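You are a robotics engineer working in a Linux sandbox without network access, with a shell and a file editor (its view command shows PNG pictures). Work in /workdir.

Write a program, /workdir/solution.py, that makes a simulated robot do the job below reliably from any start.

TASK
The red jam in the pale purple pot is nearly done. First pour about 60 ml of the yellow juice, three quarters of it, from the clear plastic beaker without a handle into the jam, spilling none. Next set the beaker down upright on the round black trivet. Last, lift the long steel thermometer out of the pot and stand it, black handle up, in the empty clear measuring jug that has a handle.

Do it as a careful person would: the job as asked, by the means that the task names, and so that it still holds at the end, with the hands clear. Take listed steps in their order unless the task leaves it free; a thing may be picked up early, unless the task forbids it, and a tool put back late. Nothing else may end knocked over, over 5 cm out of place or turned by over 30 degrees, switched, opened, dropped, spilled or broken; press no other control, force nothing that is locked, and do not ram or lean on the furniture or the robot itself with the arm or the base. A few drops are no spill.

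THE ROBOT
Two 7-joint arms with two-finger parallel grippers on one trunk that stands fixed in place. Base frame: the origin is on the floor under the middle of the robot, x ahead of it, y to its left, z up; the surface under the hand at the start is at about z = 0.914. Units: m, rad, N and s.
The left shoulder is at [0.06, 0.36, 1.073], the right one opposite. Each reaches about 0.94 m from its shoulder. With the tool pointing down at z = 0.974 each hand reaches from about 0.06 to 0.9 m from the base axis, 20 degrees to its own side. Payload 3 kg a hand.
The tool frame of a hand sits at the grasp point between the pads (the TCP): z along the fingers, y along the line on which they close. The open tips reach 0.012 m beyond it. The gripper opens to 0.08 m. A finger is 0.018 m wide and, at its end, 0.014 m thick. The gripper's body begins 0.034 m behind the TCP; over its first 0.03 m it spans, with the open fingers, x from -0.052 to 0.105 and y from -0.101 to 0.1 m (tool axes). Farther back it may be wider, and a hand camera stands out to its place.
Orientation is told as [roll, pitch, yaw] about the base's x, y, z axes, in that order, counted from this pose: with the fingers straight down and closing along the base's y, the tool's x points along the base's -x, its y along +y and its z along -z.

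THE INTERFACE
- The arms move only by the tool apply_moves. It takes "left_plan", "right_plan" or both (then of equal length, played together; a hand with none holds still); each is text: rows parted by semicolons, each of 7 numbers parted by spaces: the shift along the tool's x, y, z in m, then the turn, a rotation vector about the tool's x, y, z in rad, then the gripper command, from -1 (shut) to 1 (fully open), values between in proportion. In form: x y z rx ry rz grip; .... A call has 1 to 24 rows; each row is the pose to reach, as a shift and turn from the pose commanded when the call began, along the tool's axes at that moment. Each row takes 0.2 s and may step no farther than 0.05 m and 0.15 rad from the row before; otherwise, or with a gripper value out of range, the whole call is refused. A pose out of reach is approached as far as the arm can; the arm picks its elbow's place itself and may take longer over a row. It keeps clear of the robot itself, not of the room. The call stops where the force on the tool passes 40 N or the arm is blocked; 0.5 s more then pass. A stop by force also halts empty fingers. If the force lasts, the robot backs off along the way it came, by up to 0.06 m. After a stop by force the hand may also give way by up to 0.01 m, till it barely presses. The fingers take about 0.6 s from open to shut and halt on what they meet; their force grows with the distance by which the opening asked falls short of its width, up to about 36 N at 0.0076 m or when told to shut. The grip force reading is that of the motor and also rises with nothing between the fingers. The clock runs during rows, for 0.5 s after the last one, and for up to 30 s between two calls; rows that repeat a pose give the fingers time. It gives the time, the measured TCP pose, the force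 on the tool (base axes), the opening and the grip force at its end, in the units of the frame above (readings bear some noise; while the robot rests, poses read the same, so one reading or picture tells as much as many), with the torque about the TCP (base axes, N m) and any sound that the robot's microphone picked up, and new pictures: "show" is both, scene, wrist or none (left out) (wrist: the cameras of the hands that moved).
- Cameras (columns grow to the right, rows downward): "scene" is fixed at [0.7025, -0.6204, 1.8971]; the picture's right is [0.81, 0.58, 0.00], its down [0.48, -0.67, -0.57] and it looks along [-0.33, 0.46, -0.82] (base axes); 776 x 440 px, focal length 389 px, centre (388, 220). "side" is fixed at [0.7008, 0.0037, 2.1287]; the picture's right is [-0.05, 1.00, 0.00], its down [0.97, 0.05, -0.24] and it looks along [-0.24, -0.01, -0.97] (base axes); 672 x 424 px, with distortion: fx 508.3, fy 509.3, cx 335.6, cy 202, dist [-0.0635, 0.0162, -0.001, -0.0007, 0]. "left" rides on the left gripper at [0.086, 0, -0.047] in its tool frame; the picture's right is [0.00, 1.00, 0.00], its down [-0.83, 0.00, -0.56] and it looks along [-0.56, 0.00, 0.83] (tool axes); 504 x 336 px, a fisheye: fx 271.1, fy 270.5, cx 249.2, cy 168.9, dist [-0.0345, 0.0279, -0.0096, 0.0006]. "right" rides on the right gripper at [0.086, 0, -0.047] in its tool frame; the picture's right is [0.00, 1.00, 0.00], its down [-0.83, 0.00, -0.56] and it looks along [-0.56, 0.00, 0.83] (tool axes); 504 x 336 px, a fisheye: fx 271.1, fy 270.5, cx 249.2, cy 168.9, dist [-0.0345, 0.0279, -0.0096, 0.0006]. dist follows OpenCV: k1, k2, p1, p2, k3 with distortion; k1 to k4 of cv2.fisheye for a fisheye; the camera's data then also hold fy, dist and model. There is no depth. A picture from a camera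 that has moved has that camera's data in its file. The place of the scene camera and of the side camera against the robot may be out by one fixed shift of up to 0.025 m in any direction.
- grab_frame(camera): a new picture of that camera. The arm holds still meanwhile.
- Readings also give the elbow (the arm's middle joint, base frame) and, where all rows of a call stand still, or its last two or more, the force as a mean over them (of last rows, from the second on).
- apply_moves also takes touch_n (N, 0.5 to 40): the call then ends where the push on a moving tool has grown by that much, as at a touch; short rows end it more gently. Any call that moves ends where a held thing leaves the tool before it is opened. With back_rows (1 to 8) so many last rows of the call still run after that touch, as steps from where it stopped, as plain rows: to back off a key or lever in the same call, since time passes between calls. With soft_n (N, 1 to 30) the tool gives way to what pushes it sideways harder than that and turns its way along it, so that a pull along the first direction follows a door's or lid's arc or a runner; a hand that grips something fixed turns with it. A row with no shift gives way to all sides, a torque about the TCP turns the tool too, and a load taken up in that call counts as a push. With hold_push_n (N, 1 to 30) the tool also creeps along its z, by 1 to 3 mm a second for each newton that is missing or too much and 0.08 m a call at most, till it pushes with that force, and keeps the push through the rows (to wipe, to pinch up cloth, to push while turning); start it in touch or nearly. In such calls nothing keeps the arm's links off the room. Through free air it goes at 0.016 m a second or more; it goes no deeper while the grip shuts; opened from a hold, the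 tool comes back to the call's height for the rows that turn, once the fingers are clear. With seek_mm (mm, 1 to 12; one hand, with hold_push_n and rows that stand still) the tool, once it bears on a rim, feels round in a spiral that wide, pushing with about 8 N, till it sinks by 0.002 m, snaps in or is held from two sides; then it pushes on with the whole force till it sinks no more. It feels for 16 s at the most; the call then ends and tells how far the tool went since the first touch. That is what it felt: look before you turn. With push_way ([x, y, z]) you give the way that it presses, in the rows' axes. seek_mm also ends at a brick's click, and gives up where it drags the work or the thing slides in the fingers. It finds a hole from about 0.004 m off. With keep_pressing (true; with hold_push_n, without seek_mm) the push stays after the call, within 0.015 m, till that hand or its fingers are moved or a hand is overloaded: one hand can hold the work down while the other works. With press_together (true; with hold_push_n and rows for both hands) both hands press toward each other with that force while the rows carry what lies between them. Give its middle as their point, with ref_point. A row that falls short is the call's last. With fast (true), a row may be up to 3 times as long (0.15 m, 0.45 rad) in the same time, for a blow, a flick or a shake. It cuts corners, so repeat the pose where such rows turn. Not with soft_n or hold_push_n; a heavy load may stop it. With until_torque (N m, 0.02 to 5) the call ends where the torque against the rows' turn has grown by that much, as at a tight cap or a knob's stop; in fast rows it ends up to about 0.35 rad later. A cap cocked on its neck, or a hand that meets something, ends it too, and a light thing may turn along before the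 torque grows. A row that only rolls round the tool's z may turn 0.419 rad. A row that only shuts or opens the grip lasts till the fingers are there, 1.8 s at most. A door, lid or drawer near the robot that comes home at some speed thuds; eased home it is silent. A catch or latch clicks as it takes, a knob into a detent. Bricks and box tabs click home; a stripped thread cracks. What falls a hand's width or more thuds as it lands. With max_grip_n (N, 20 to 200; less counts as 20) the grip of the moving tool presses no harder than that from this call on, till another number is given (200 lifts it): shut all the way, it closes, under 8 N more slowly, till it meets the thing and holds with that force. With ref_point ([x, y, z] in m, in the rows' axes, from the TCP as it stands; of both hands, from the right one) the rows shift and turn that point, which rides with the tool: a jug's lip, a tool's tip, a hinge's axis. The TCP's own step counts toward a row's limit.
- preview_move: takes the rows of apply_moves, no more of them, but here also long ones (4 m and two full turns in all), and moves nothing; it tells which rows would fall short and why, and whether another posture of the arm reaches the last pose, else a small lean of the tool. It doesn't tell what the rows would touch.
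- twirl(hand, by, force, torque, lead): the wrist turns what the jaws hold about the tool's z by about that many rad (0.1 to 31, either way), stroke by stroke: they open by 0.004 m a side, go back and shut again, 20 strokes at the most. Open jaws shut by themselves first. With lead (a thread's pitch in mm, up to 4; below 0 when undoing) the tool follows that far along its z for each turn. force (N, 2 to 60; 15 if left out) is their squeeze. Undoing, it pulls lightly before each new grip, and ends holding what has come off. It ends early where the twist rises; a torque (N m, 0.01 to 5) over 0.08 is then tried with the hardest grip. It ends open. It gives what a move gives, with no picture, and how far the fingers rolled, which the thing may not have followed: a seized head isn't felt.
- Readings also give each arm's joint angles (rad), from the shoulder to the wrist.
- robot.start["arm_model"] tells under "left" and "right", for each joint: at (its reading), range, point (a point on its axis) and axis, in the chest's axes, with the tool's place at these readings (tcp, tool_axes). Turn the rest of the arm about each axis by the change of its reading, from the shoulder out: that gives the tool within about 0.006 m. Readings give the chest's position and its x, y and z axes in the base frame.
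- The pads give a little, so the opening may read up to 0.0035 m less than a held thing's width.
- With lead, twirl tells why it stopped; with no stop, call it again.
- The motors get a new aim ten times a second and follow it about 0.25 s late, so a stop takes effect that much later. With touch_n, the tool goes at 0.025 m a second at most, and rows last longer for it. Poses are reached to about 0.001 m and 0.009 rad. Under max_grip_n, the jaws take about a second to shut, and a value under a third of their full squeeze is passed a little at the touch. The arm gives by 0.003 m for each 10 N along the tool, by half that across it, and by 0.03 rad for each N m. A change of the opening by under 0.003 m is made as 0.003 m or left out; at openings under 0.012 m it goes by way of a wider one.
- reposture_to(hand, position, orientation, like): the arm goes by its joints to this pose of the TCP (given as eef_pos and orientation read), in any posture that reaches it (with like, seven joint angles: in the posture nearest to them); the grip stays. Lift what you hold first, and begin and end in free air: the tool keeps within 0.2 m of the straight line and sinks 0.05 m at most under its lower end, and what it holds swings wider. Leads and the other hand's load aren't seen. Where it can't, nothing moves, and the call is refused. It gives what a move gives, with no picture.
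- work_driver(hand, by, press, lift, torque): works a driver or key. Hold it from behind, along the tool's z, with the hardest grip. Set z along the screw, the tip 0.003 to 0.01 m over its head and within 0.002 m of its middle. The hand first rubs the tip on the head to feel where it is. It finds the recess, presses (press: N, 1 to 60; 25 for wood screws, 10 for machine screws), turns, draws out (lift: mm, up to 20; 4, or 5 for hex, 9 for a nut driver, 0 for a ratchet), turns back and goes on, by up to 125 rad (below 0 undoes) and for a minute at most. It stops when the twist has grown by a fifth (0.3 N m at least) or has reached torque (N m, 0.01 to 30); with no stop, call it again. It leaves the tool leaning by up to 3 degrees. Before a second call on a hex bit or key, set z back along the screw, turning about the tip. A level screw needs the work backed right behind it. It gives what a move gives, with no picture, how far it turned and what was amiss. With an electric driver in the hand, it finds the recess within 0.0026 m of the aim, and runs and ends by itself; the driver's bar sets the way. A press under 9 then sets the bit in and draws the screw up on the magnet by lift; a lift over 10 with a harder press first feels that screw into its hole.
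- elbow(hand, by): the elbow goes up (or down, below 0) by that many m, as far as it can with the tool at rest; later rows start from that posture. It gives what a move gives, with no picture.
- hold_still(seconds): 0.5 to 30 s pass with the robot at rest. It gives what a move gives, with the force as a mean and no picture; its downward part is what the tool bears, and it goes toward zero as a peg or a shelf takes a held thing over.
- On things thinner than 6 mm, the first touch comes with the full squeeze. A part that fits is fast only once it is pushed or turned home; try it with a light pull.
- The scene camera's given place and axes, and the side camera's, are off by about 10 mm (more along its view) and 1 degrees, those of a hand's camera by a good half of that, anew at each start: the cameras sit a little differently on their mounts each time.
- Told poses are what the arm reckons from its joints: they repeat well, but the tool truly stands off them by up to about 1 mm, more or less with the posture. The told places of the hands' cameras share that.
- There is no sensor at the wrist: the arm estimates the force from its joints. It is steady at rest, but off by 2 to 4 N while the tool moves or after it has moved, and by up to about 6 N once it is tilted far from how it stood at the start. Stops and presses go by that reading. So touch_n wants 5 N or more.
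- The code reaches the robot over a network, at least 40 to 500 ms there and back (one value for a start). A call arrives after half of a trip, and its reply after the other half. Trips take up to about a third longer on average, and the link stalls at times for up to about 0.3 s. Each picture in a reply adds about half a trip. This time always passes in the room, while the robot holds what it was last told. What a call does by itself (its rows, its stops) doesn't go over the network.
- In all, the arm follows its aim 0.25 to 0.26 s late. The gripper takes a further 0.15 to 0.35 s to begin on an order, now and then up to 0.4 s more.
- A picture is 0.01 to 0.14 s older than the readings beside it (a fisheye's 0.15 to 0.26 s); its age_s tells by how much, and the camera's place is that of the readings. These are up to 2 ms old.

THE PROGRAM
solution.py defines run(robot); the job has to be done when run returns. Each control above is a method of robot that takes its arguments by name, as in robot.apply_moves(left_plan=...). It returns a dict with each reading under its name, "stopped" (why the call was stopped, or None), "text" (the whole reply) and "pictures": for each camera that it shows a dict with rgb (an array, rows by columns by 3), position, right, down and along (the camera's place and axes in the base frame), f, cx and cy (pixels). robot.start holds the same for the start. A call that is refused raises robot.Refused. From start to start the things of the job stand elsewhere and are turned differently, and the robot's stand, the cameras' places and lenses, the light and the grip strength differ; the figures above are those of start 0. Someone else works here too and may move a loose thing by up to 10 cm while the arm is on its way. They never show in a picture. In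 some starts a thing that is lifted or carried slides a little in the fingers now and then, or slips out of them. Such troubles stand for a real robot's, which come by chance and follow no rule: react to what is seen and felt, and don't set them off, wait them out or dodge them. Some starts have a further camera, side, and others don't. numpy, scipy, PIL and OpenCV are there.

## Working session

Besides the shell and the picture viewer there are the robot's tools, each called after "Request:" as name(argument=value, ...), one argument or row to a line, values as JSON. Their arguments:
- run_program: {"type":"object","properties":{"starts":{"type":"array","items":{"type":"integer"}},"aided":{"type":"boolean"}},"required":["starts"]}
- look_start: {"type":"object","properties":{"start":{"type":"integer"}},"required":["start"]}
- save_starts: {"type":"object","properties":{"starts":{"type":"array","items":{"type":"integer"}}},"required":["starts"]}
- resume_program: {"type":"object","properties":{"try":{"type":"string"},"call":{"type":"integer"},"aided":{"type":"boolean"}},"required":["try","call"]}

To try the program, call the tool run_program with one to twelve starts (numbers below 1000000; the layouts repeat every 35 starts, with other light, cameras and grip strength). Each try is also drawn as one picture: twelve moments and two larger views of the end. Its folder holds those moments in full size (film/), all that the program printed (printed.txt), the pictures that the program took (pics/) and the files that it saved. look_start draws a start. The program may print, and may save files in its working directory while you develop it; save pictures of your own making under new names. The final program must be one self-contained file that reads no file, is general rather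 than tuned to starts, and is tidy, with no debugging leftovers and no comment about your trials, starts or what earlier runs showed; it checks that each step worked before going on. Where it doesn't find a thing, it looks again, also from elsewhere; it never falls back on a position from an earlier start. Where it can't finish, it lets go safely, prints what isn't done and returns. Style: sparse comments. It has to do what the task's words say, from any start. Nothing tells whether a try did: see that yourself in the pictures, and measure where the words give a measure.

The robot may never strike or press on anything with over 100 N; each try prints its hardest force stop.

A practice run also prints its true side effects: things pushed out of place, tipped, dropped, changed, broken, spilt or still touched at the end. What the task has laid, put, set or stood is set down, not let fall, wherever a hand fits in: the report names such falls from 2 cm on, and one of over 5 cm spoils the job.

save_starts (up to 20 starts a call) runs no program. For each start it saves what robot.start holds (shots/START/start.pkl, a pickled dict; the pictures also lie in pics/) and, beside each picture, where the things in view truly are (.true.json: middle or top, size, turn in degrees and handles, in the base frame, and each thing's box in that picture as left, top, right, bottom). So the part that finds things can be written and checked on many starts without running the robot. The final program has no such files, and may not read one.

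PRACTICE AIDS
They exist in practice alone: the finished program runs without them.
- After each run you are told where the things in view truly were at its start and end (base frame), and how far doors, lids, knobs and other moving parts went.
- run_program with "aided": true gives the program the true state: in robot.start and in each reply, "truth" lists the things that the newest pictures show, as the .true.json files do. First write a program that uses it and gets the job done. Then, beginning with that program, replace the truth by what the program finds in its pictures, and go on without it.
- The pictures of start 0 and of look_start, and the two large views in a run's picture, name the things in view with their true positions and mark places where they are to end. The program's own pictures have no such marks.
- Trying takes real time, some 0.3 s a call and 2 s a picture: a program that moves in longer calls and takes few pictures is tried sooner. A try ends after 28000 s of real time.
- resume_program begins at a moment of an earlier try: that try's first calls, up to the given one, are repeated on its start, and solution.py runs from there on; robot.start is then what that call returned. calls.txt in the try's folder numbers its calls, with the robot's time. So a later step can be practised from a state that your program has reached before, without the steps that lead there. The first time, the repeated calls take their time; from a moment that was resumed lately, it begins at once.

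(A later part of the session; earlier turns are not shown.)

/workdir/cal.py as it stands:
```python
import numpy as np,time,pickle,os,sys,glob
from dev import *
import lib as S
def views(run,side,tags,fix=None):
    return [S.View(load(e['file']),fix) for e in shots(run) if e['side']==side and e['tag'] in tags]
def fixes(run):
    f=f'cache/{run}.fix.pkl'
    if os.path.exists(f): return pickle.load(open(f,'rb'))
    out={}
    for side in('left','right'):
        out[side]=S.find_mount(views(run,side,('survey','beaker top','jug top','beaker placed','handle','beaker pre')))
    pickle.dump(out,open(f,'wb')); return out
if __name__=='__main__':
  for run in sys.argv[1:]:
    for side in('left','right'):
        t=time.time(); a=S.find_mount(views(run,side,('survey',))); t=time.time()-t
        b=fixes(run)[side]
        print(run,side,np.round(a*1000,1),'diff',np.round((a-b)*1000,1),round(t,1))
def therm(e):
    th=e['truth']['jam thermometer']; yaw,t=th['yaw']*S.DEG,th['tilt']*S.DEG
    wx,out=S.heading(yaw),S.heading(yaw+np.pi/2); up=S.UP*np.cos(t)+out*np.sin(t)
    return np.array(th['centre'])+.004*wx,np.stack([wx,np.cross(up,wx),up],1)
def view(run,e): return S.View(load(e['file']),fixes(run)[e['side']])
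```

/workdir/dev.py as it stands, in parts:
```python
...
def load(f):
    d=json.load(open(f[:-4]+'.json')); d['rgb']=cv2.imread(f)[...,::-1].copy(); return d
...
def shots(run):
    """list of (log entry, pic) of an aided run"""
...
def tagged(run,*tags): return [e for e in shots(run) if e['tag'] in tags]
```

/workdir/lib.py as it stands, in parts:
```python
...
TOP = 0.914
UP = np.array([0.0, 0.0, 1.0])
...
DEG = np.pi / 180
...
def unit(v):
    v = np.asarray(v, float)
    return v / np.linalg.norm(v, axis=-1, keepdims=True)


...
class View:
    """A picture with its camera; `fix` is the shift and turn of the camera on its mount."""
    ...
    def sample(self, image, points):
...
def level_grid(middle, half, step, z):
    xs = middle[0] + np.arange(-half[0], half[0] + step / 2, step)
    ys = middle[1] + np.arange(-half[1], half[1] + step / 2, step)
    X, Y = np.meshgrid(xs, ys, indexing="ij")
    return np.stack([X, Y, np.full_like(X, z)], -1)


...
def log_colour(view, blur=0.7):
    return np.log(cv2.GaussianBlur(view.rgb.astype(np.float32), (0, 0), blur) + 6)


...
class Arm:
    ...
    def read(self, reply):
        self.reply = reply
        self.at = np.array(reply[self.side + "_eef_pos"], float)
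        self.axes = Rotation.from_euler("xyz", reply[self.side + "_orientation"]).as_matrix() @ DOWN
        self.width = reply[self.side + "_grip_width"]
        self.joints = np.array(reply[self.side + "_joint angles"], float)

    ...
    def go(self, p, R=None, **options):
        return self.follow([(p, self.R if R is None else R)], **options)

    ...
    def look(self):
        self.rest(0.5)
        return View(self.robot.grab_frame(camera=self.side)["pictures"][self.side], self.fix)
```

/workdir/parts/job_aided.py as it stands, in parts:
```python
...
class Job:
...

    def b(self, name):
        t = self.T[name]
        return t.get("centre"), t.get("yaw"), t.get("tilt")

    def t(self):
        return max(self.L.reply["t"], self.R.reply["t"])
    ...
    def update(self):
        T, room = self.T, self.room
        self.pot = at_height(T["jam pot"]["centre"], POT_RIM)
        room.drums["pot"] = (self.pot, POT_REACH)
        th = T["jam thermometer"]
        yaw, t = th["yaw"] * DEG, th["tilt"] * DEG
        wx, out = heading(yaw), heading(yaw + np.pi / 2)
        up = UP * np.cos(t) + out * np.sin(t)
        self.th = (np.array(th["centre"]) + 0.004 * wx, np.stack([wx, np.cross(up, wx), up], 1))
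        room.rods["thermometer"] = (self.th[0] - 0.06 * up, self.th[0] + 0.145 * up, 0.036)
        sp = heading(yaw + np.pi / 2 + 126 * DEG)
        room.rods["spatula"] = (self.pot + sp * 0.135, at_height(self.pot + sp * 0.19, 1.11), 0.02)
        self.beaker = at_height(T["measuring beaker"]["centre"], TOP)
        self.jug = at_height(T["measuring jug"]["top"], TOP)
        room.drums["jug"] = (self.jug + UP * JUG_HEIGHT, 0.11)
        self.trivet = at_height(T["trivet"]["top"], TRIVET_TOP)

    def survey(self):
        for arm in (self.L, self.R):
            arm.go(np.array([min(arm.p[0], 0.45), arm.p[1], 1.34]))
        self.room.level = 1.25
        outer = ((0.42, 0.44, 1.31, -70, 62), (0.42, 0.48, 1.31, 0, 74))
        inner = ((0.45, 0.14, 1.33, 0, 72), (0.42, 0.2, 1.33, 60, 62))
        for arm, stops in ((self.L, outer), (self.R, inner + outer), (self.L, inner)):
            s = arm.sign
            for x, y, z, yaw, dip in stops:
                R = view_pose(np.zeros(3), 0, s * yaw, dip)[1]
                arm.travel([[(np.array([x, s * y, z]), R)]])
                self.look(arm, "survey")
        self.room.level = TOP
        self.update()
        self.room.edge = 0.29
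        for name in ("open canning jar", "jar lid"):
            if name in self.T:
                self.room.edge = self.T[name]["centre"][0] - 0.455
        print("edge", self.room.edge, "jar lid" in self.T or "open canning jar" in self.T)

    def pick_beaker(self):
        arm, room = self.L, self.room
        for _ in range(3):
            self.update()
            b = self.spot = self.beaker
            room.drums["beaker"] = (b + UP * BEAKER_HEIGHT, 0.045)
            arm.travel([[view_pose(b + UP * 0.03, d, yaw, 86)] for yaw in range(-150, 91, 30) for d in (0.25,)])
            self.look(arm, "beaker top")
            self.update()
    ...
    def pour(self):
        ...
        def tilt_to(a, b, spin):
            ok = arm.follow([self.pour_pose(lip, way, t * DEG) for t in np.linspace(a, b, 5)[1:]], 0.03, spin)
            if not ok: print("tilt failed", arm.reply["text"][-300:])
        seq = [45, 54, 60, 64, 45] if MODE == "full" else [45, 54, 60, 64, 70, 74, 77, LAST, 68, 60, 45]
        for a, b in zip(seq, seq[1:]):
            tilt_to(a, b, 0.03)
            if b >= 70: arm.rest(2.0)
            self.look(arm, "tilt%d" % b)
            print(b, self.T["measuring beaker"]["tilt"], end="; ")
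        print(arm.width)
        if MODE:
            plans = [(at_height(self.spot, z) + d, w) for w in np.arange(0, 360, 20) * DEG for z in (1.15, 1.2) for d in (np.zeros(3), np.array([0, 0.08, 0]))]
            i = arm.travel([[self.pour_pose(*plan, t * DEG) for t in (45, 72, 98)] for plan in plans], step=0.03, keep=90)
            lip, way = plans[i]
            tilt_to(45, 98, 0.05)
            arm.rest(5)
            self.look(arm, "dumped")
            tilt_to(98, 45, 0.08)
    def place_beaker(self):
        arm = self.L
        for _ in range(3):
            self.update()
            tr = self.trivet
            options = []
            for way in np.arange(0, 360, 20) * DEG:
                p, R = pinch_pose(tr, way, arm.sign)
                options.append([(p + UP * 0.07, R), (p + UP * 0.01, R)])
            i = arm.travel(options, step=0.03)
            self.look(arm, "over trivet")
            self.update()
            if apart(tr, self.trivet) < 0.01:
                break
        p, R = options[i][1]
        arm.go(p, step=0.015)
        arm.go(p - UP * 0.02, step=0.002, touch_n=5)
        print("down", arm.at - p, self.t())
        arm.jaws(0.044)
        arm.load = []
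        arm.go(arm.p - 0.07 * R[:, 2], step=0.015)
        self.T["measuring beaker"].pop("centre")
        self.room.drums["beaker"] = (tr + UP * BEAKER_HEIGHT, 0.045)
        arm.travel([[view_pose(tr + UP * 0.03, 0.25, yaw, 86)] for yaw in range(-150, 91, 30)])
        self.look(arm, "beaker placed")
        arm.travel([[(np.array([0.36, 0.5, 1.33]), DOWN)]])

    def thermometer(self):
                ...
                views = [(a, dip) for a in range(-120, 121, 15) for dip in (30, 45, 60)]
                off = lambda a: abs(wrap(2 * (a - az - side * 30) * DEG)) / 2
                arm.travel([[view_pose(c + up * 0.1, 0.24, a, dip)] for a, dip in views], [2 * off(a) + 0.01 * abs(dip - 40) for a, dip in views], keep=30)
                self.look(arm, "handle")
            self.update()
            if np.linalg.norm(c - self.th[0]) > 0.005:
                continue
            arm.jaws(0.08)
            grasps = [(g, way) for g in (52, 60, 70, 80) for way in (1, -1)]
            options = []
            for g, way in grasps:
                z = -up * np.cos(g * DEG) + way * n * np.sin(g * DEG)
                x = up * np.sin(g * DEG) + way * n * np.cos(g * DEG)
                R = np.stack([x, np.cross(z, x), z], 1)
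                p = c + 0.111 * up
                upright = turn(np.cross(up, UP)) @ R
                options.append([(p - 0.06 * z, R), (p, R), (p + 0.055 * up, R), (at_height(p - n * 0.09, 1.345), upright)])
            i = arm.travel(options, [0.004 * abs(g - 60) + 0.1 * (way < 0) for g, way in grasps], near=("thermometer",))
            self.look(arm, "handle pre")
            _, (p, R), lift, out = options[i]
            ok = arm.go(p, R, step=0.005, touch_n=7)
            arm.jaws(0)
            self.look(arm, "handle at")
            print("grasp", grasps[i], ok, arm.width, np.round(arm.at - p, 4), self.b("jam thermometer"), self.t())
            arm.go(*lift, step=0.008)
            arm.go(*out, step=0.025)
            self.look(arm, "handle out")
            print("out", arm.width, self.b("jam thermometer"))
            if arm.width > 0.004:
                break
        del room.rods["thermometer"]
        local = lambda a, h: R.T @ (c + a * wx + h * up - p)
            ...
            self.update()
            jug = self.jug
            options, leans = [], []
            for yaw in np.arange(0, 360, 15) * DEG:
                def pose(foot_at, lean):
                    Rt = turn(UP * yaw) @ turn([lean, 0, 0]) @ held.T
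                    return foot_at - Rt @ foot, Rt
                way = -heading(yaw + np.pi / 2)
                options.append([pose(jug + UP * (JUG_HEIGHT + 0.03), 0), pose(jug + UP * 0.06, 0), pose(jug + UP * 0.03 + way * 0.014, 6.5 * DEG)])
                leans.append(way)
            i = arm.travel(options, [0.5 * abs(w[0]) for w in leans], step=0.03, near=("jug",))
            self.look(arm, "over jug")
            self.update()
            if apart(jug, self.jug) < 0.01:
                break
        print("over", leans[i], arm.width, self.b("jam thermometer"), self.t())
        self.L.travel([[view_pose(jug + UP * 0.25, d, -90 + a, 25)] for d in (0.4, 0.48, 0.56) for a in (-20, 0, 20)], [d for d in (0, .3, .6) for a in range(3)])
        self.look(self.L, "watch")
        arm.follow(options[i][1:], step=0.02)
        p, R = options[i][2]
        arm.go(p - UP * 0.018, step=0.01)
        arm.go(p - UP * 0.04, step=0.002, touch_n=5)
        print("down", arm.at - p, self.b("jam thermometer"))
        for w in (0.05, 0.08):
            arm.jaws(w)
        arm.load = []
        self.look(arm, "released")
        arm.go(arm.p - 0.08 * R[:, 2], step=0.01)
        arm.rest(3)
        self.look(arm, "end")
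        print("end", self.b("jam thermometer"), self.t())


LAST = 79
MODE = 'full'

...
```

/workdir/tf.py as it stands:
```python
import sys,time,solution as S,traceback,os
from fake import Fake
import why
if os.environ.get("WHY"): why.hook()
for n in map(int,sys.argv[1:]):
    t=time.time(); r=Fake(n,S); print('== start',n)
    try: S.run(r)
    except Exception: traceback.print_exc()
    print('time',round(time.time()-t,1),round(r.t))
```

View /workdir/v/a.png

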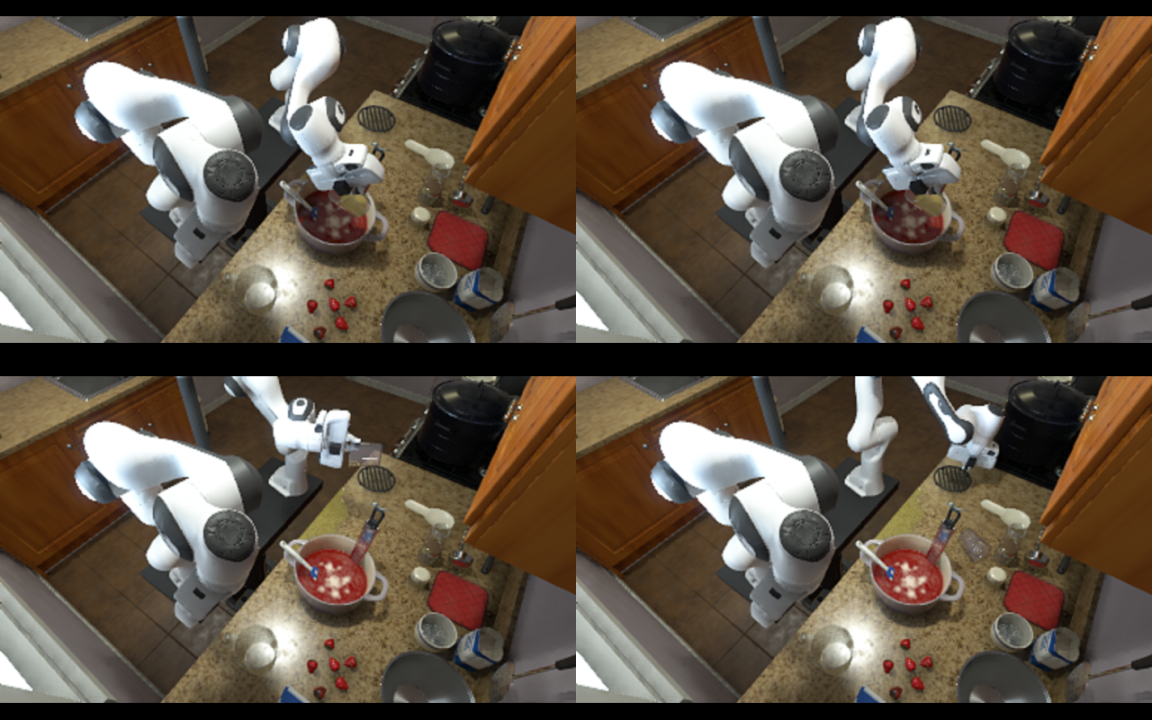

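```bash
cd /workdir && cat > parts/c_find.py <<'EOF'


def find_edge(views):
    """How far ahead the counter begins: there the bright yellowish stone sets in."""
    grid = level_grid((0.32, 0), (0.17, 0.7), 0.005, TOP)
    rise = np.zeros(len(grid) - 4)
    for v in views:
        colour, ok = v.sample(log_colour(v, 1.5), grid)
        stone = 2 * colour[..., 1] - colour[..., 2]
        rise += (np.clip(stone[4:] - stone[:-4], -0.4, 0.4) * (ok[4:] & ok[:-4])).sum(1)
    return grid[2 + np.convolve(rise, np.ones(3), "same").argmax(), 0, 0]
EOF
cat > mklib.sh <<'EOF'
cat parts/a_base.py parts/consts.py parts/b_view.py parts/c_fit.py parts/c_find.py parts/d_motion.py > lib.py
EOF
cat > build_aided.sh <<'EOF'
sh mklib.sh; cat lib.py parts/job_aided.py > solution.py
EOF
sh mklib.sh; python - <<'EOF'
from cal import *
for r in sorted(glob.glob('runs/01*')+glob.glob('runs/009*')):
    run=r[5:]; vs=[S.View(load(e['file'])) for e in tagged(run,'survey')]
    print(run,round(S.find_edge(vs),3),end='; ')
s=open('parts/job_aided.py').read()
a=s.index('        self.room.edge = 0.29'); b=s.index('    def pick_beaker')
s=s[:a]+'''        if views: self.room.edge = find_edge(views)
        else: self.room.edge = 0.39
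        print("edge", round(self.room.edge, 3))

'''+s[b:]
s=s.replace('''                self.look(arm, "survey")''','''                views += [View(p) for p in self.look(arm, "survey")["pictures"].values()]''').replace("        outer = ((0.42","        views = []\n        outer = ((0.42")
s=s.replace('''np.array(th["centre"]) + 0.004 * wx, np.stack''','''np.array(th["centre"]) + 0.004 * wx - 0.0058 * np.cross(up, wx), np.stack''')
s=s.replace("p = c + 0.111 * up\n","p = c + 0.111 * up - 0.002 * z\n").replace("(52, 60, 70, 80)","(50, 60, 70, 80)")
s=s.replace("way * 0.014, 6.5 * DEG)","way * 0.016, 7.5 * DEG)")
s=s.replace('''        arm.go(arm.p - 0.08 * R[:, 2], step=0.01)
''','''        arm.go(arm.p - 0.007 * UP, step=0.005)
        arm.go(arm.p - 0.08 * unit(R[:, 2] * [1, 1, 0]), step=0.01)
''')
s=s.replace('''    def b(self, name):
        t = self.T[name]
        return t.get("centre"), t.get("yaw"), t.get("tilt")
''','''    def b(self, name):
        t = self.T[name]
        arm = self.L if name == "measuring beaker" else self.R
        return np.round(arm.axes.T @ (t["centre"] - arm.at) * 1000).astype(int).tolist(), t.get("yaw"), t.get("tilt")
''')
s=s.replace('''            print(b, self.T["measuring beaker"]["tilt"], end="; ")
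''','''            if b in (54, LAST, 45): print(b, self.b("measuring beaker"), end="; ")
''')
s=s.replace('''print("down", arm.at - p, self.t())''','''print("down", np.round(arm.at - p, 3), self.t())''').replace('''print("down", arm.at - p, self.b("jam thermometer"))''','''print("down", np.round(arm.at - p, 3), end=" ")''')
s=s.replace('''        self.look(arm, "released")
''','''        self.look(arm, "released")
        print("released", self.b("jam thermometer"), end=" ")
''').replace('print("over", leans[i], arm.width','print("over", np.round(leans[i], 1), arm.width').replace("ok, arm.width, np.round(arm.at - p, 4), ","ok, arm.width, ")
s=s.replace('''            self.look(arm, "over trivet")
''','''            self.look(arm, "over trivet")
            print("trivet", self.b("measuring beaker"), end=" ")
''')
s=s.replace("MODE = 'full'","MODE = None")
open('parts/job_aided.py','w').write(s)
EOF
sh build_aided.sh; python tf.py 3 | cut -c1-150
```

```text
009_start0 0.34; 009_start18 0.29; 009_start6 0.29; 010_start0 0.34; 010_start1 0.29; 010_start12 0.34; 010_start13 0.29; 010_start2 0.25; 010_start3 0.24; 010_start4 0.34; 010_start5 0.29; == start 3
edge 0.39
pinch 0 0.003 ([0, -31, 96], -90.0, 0) 45.50000000000007
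pour [0.   0.   0.06] 210 49.40000000000012
54 ([238, -131, 163], -90.0, 0); 79 ([238, -181, 121], -90.0, 0); 45 ([238, -112, 178], -90.0, 0); 0.003
trivet ([-314, -178, 139], -90.0, 0) down [-0.   -0.   -0.02] 93.20000000000044
grasp (60, 1) True 0.006 ([-93, -4, 63], -106.0, 8) 123.60000000000075
out 0.006 ([-189, -4, 203], -106.0, 8)
over [ 0.  1. -0.] 0.006 ([-453, -98, -216], -106.0, 8) 133.1000000000006
down [-0.   -0.   -0.04] released ([-228, -98, -297], -106.0, 8) end ([-191, -98, -226], -106.0, 8) 155.3999999999998
time 7.8 155
```

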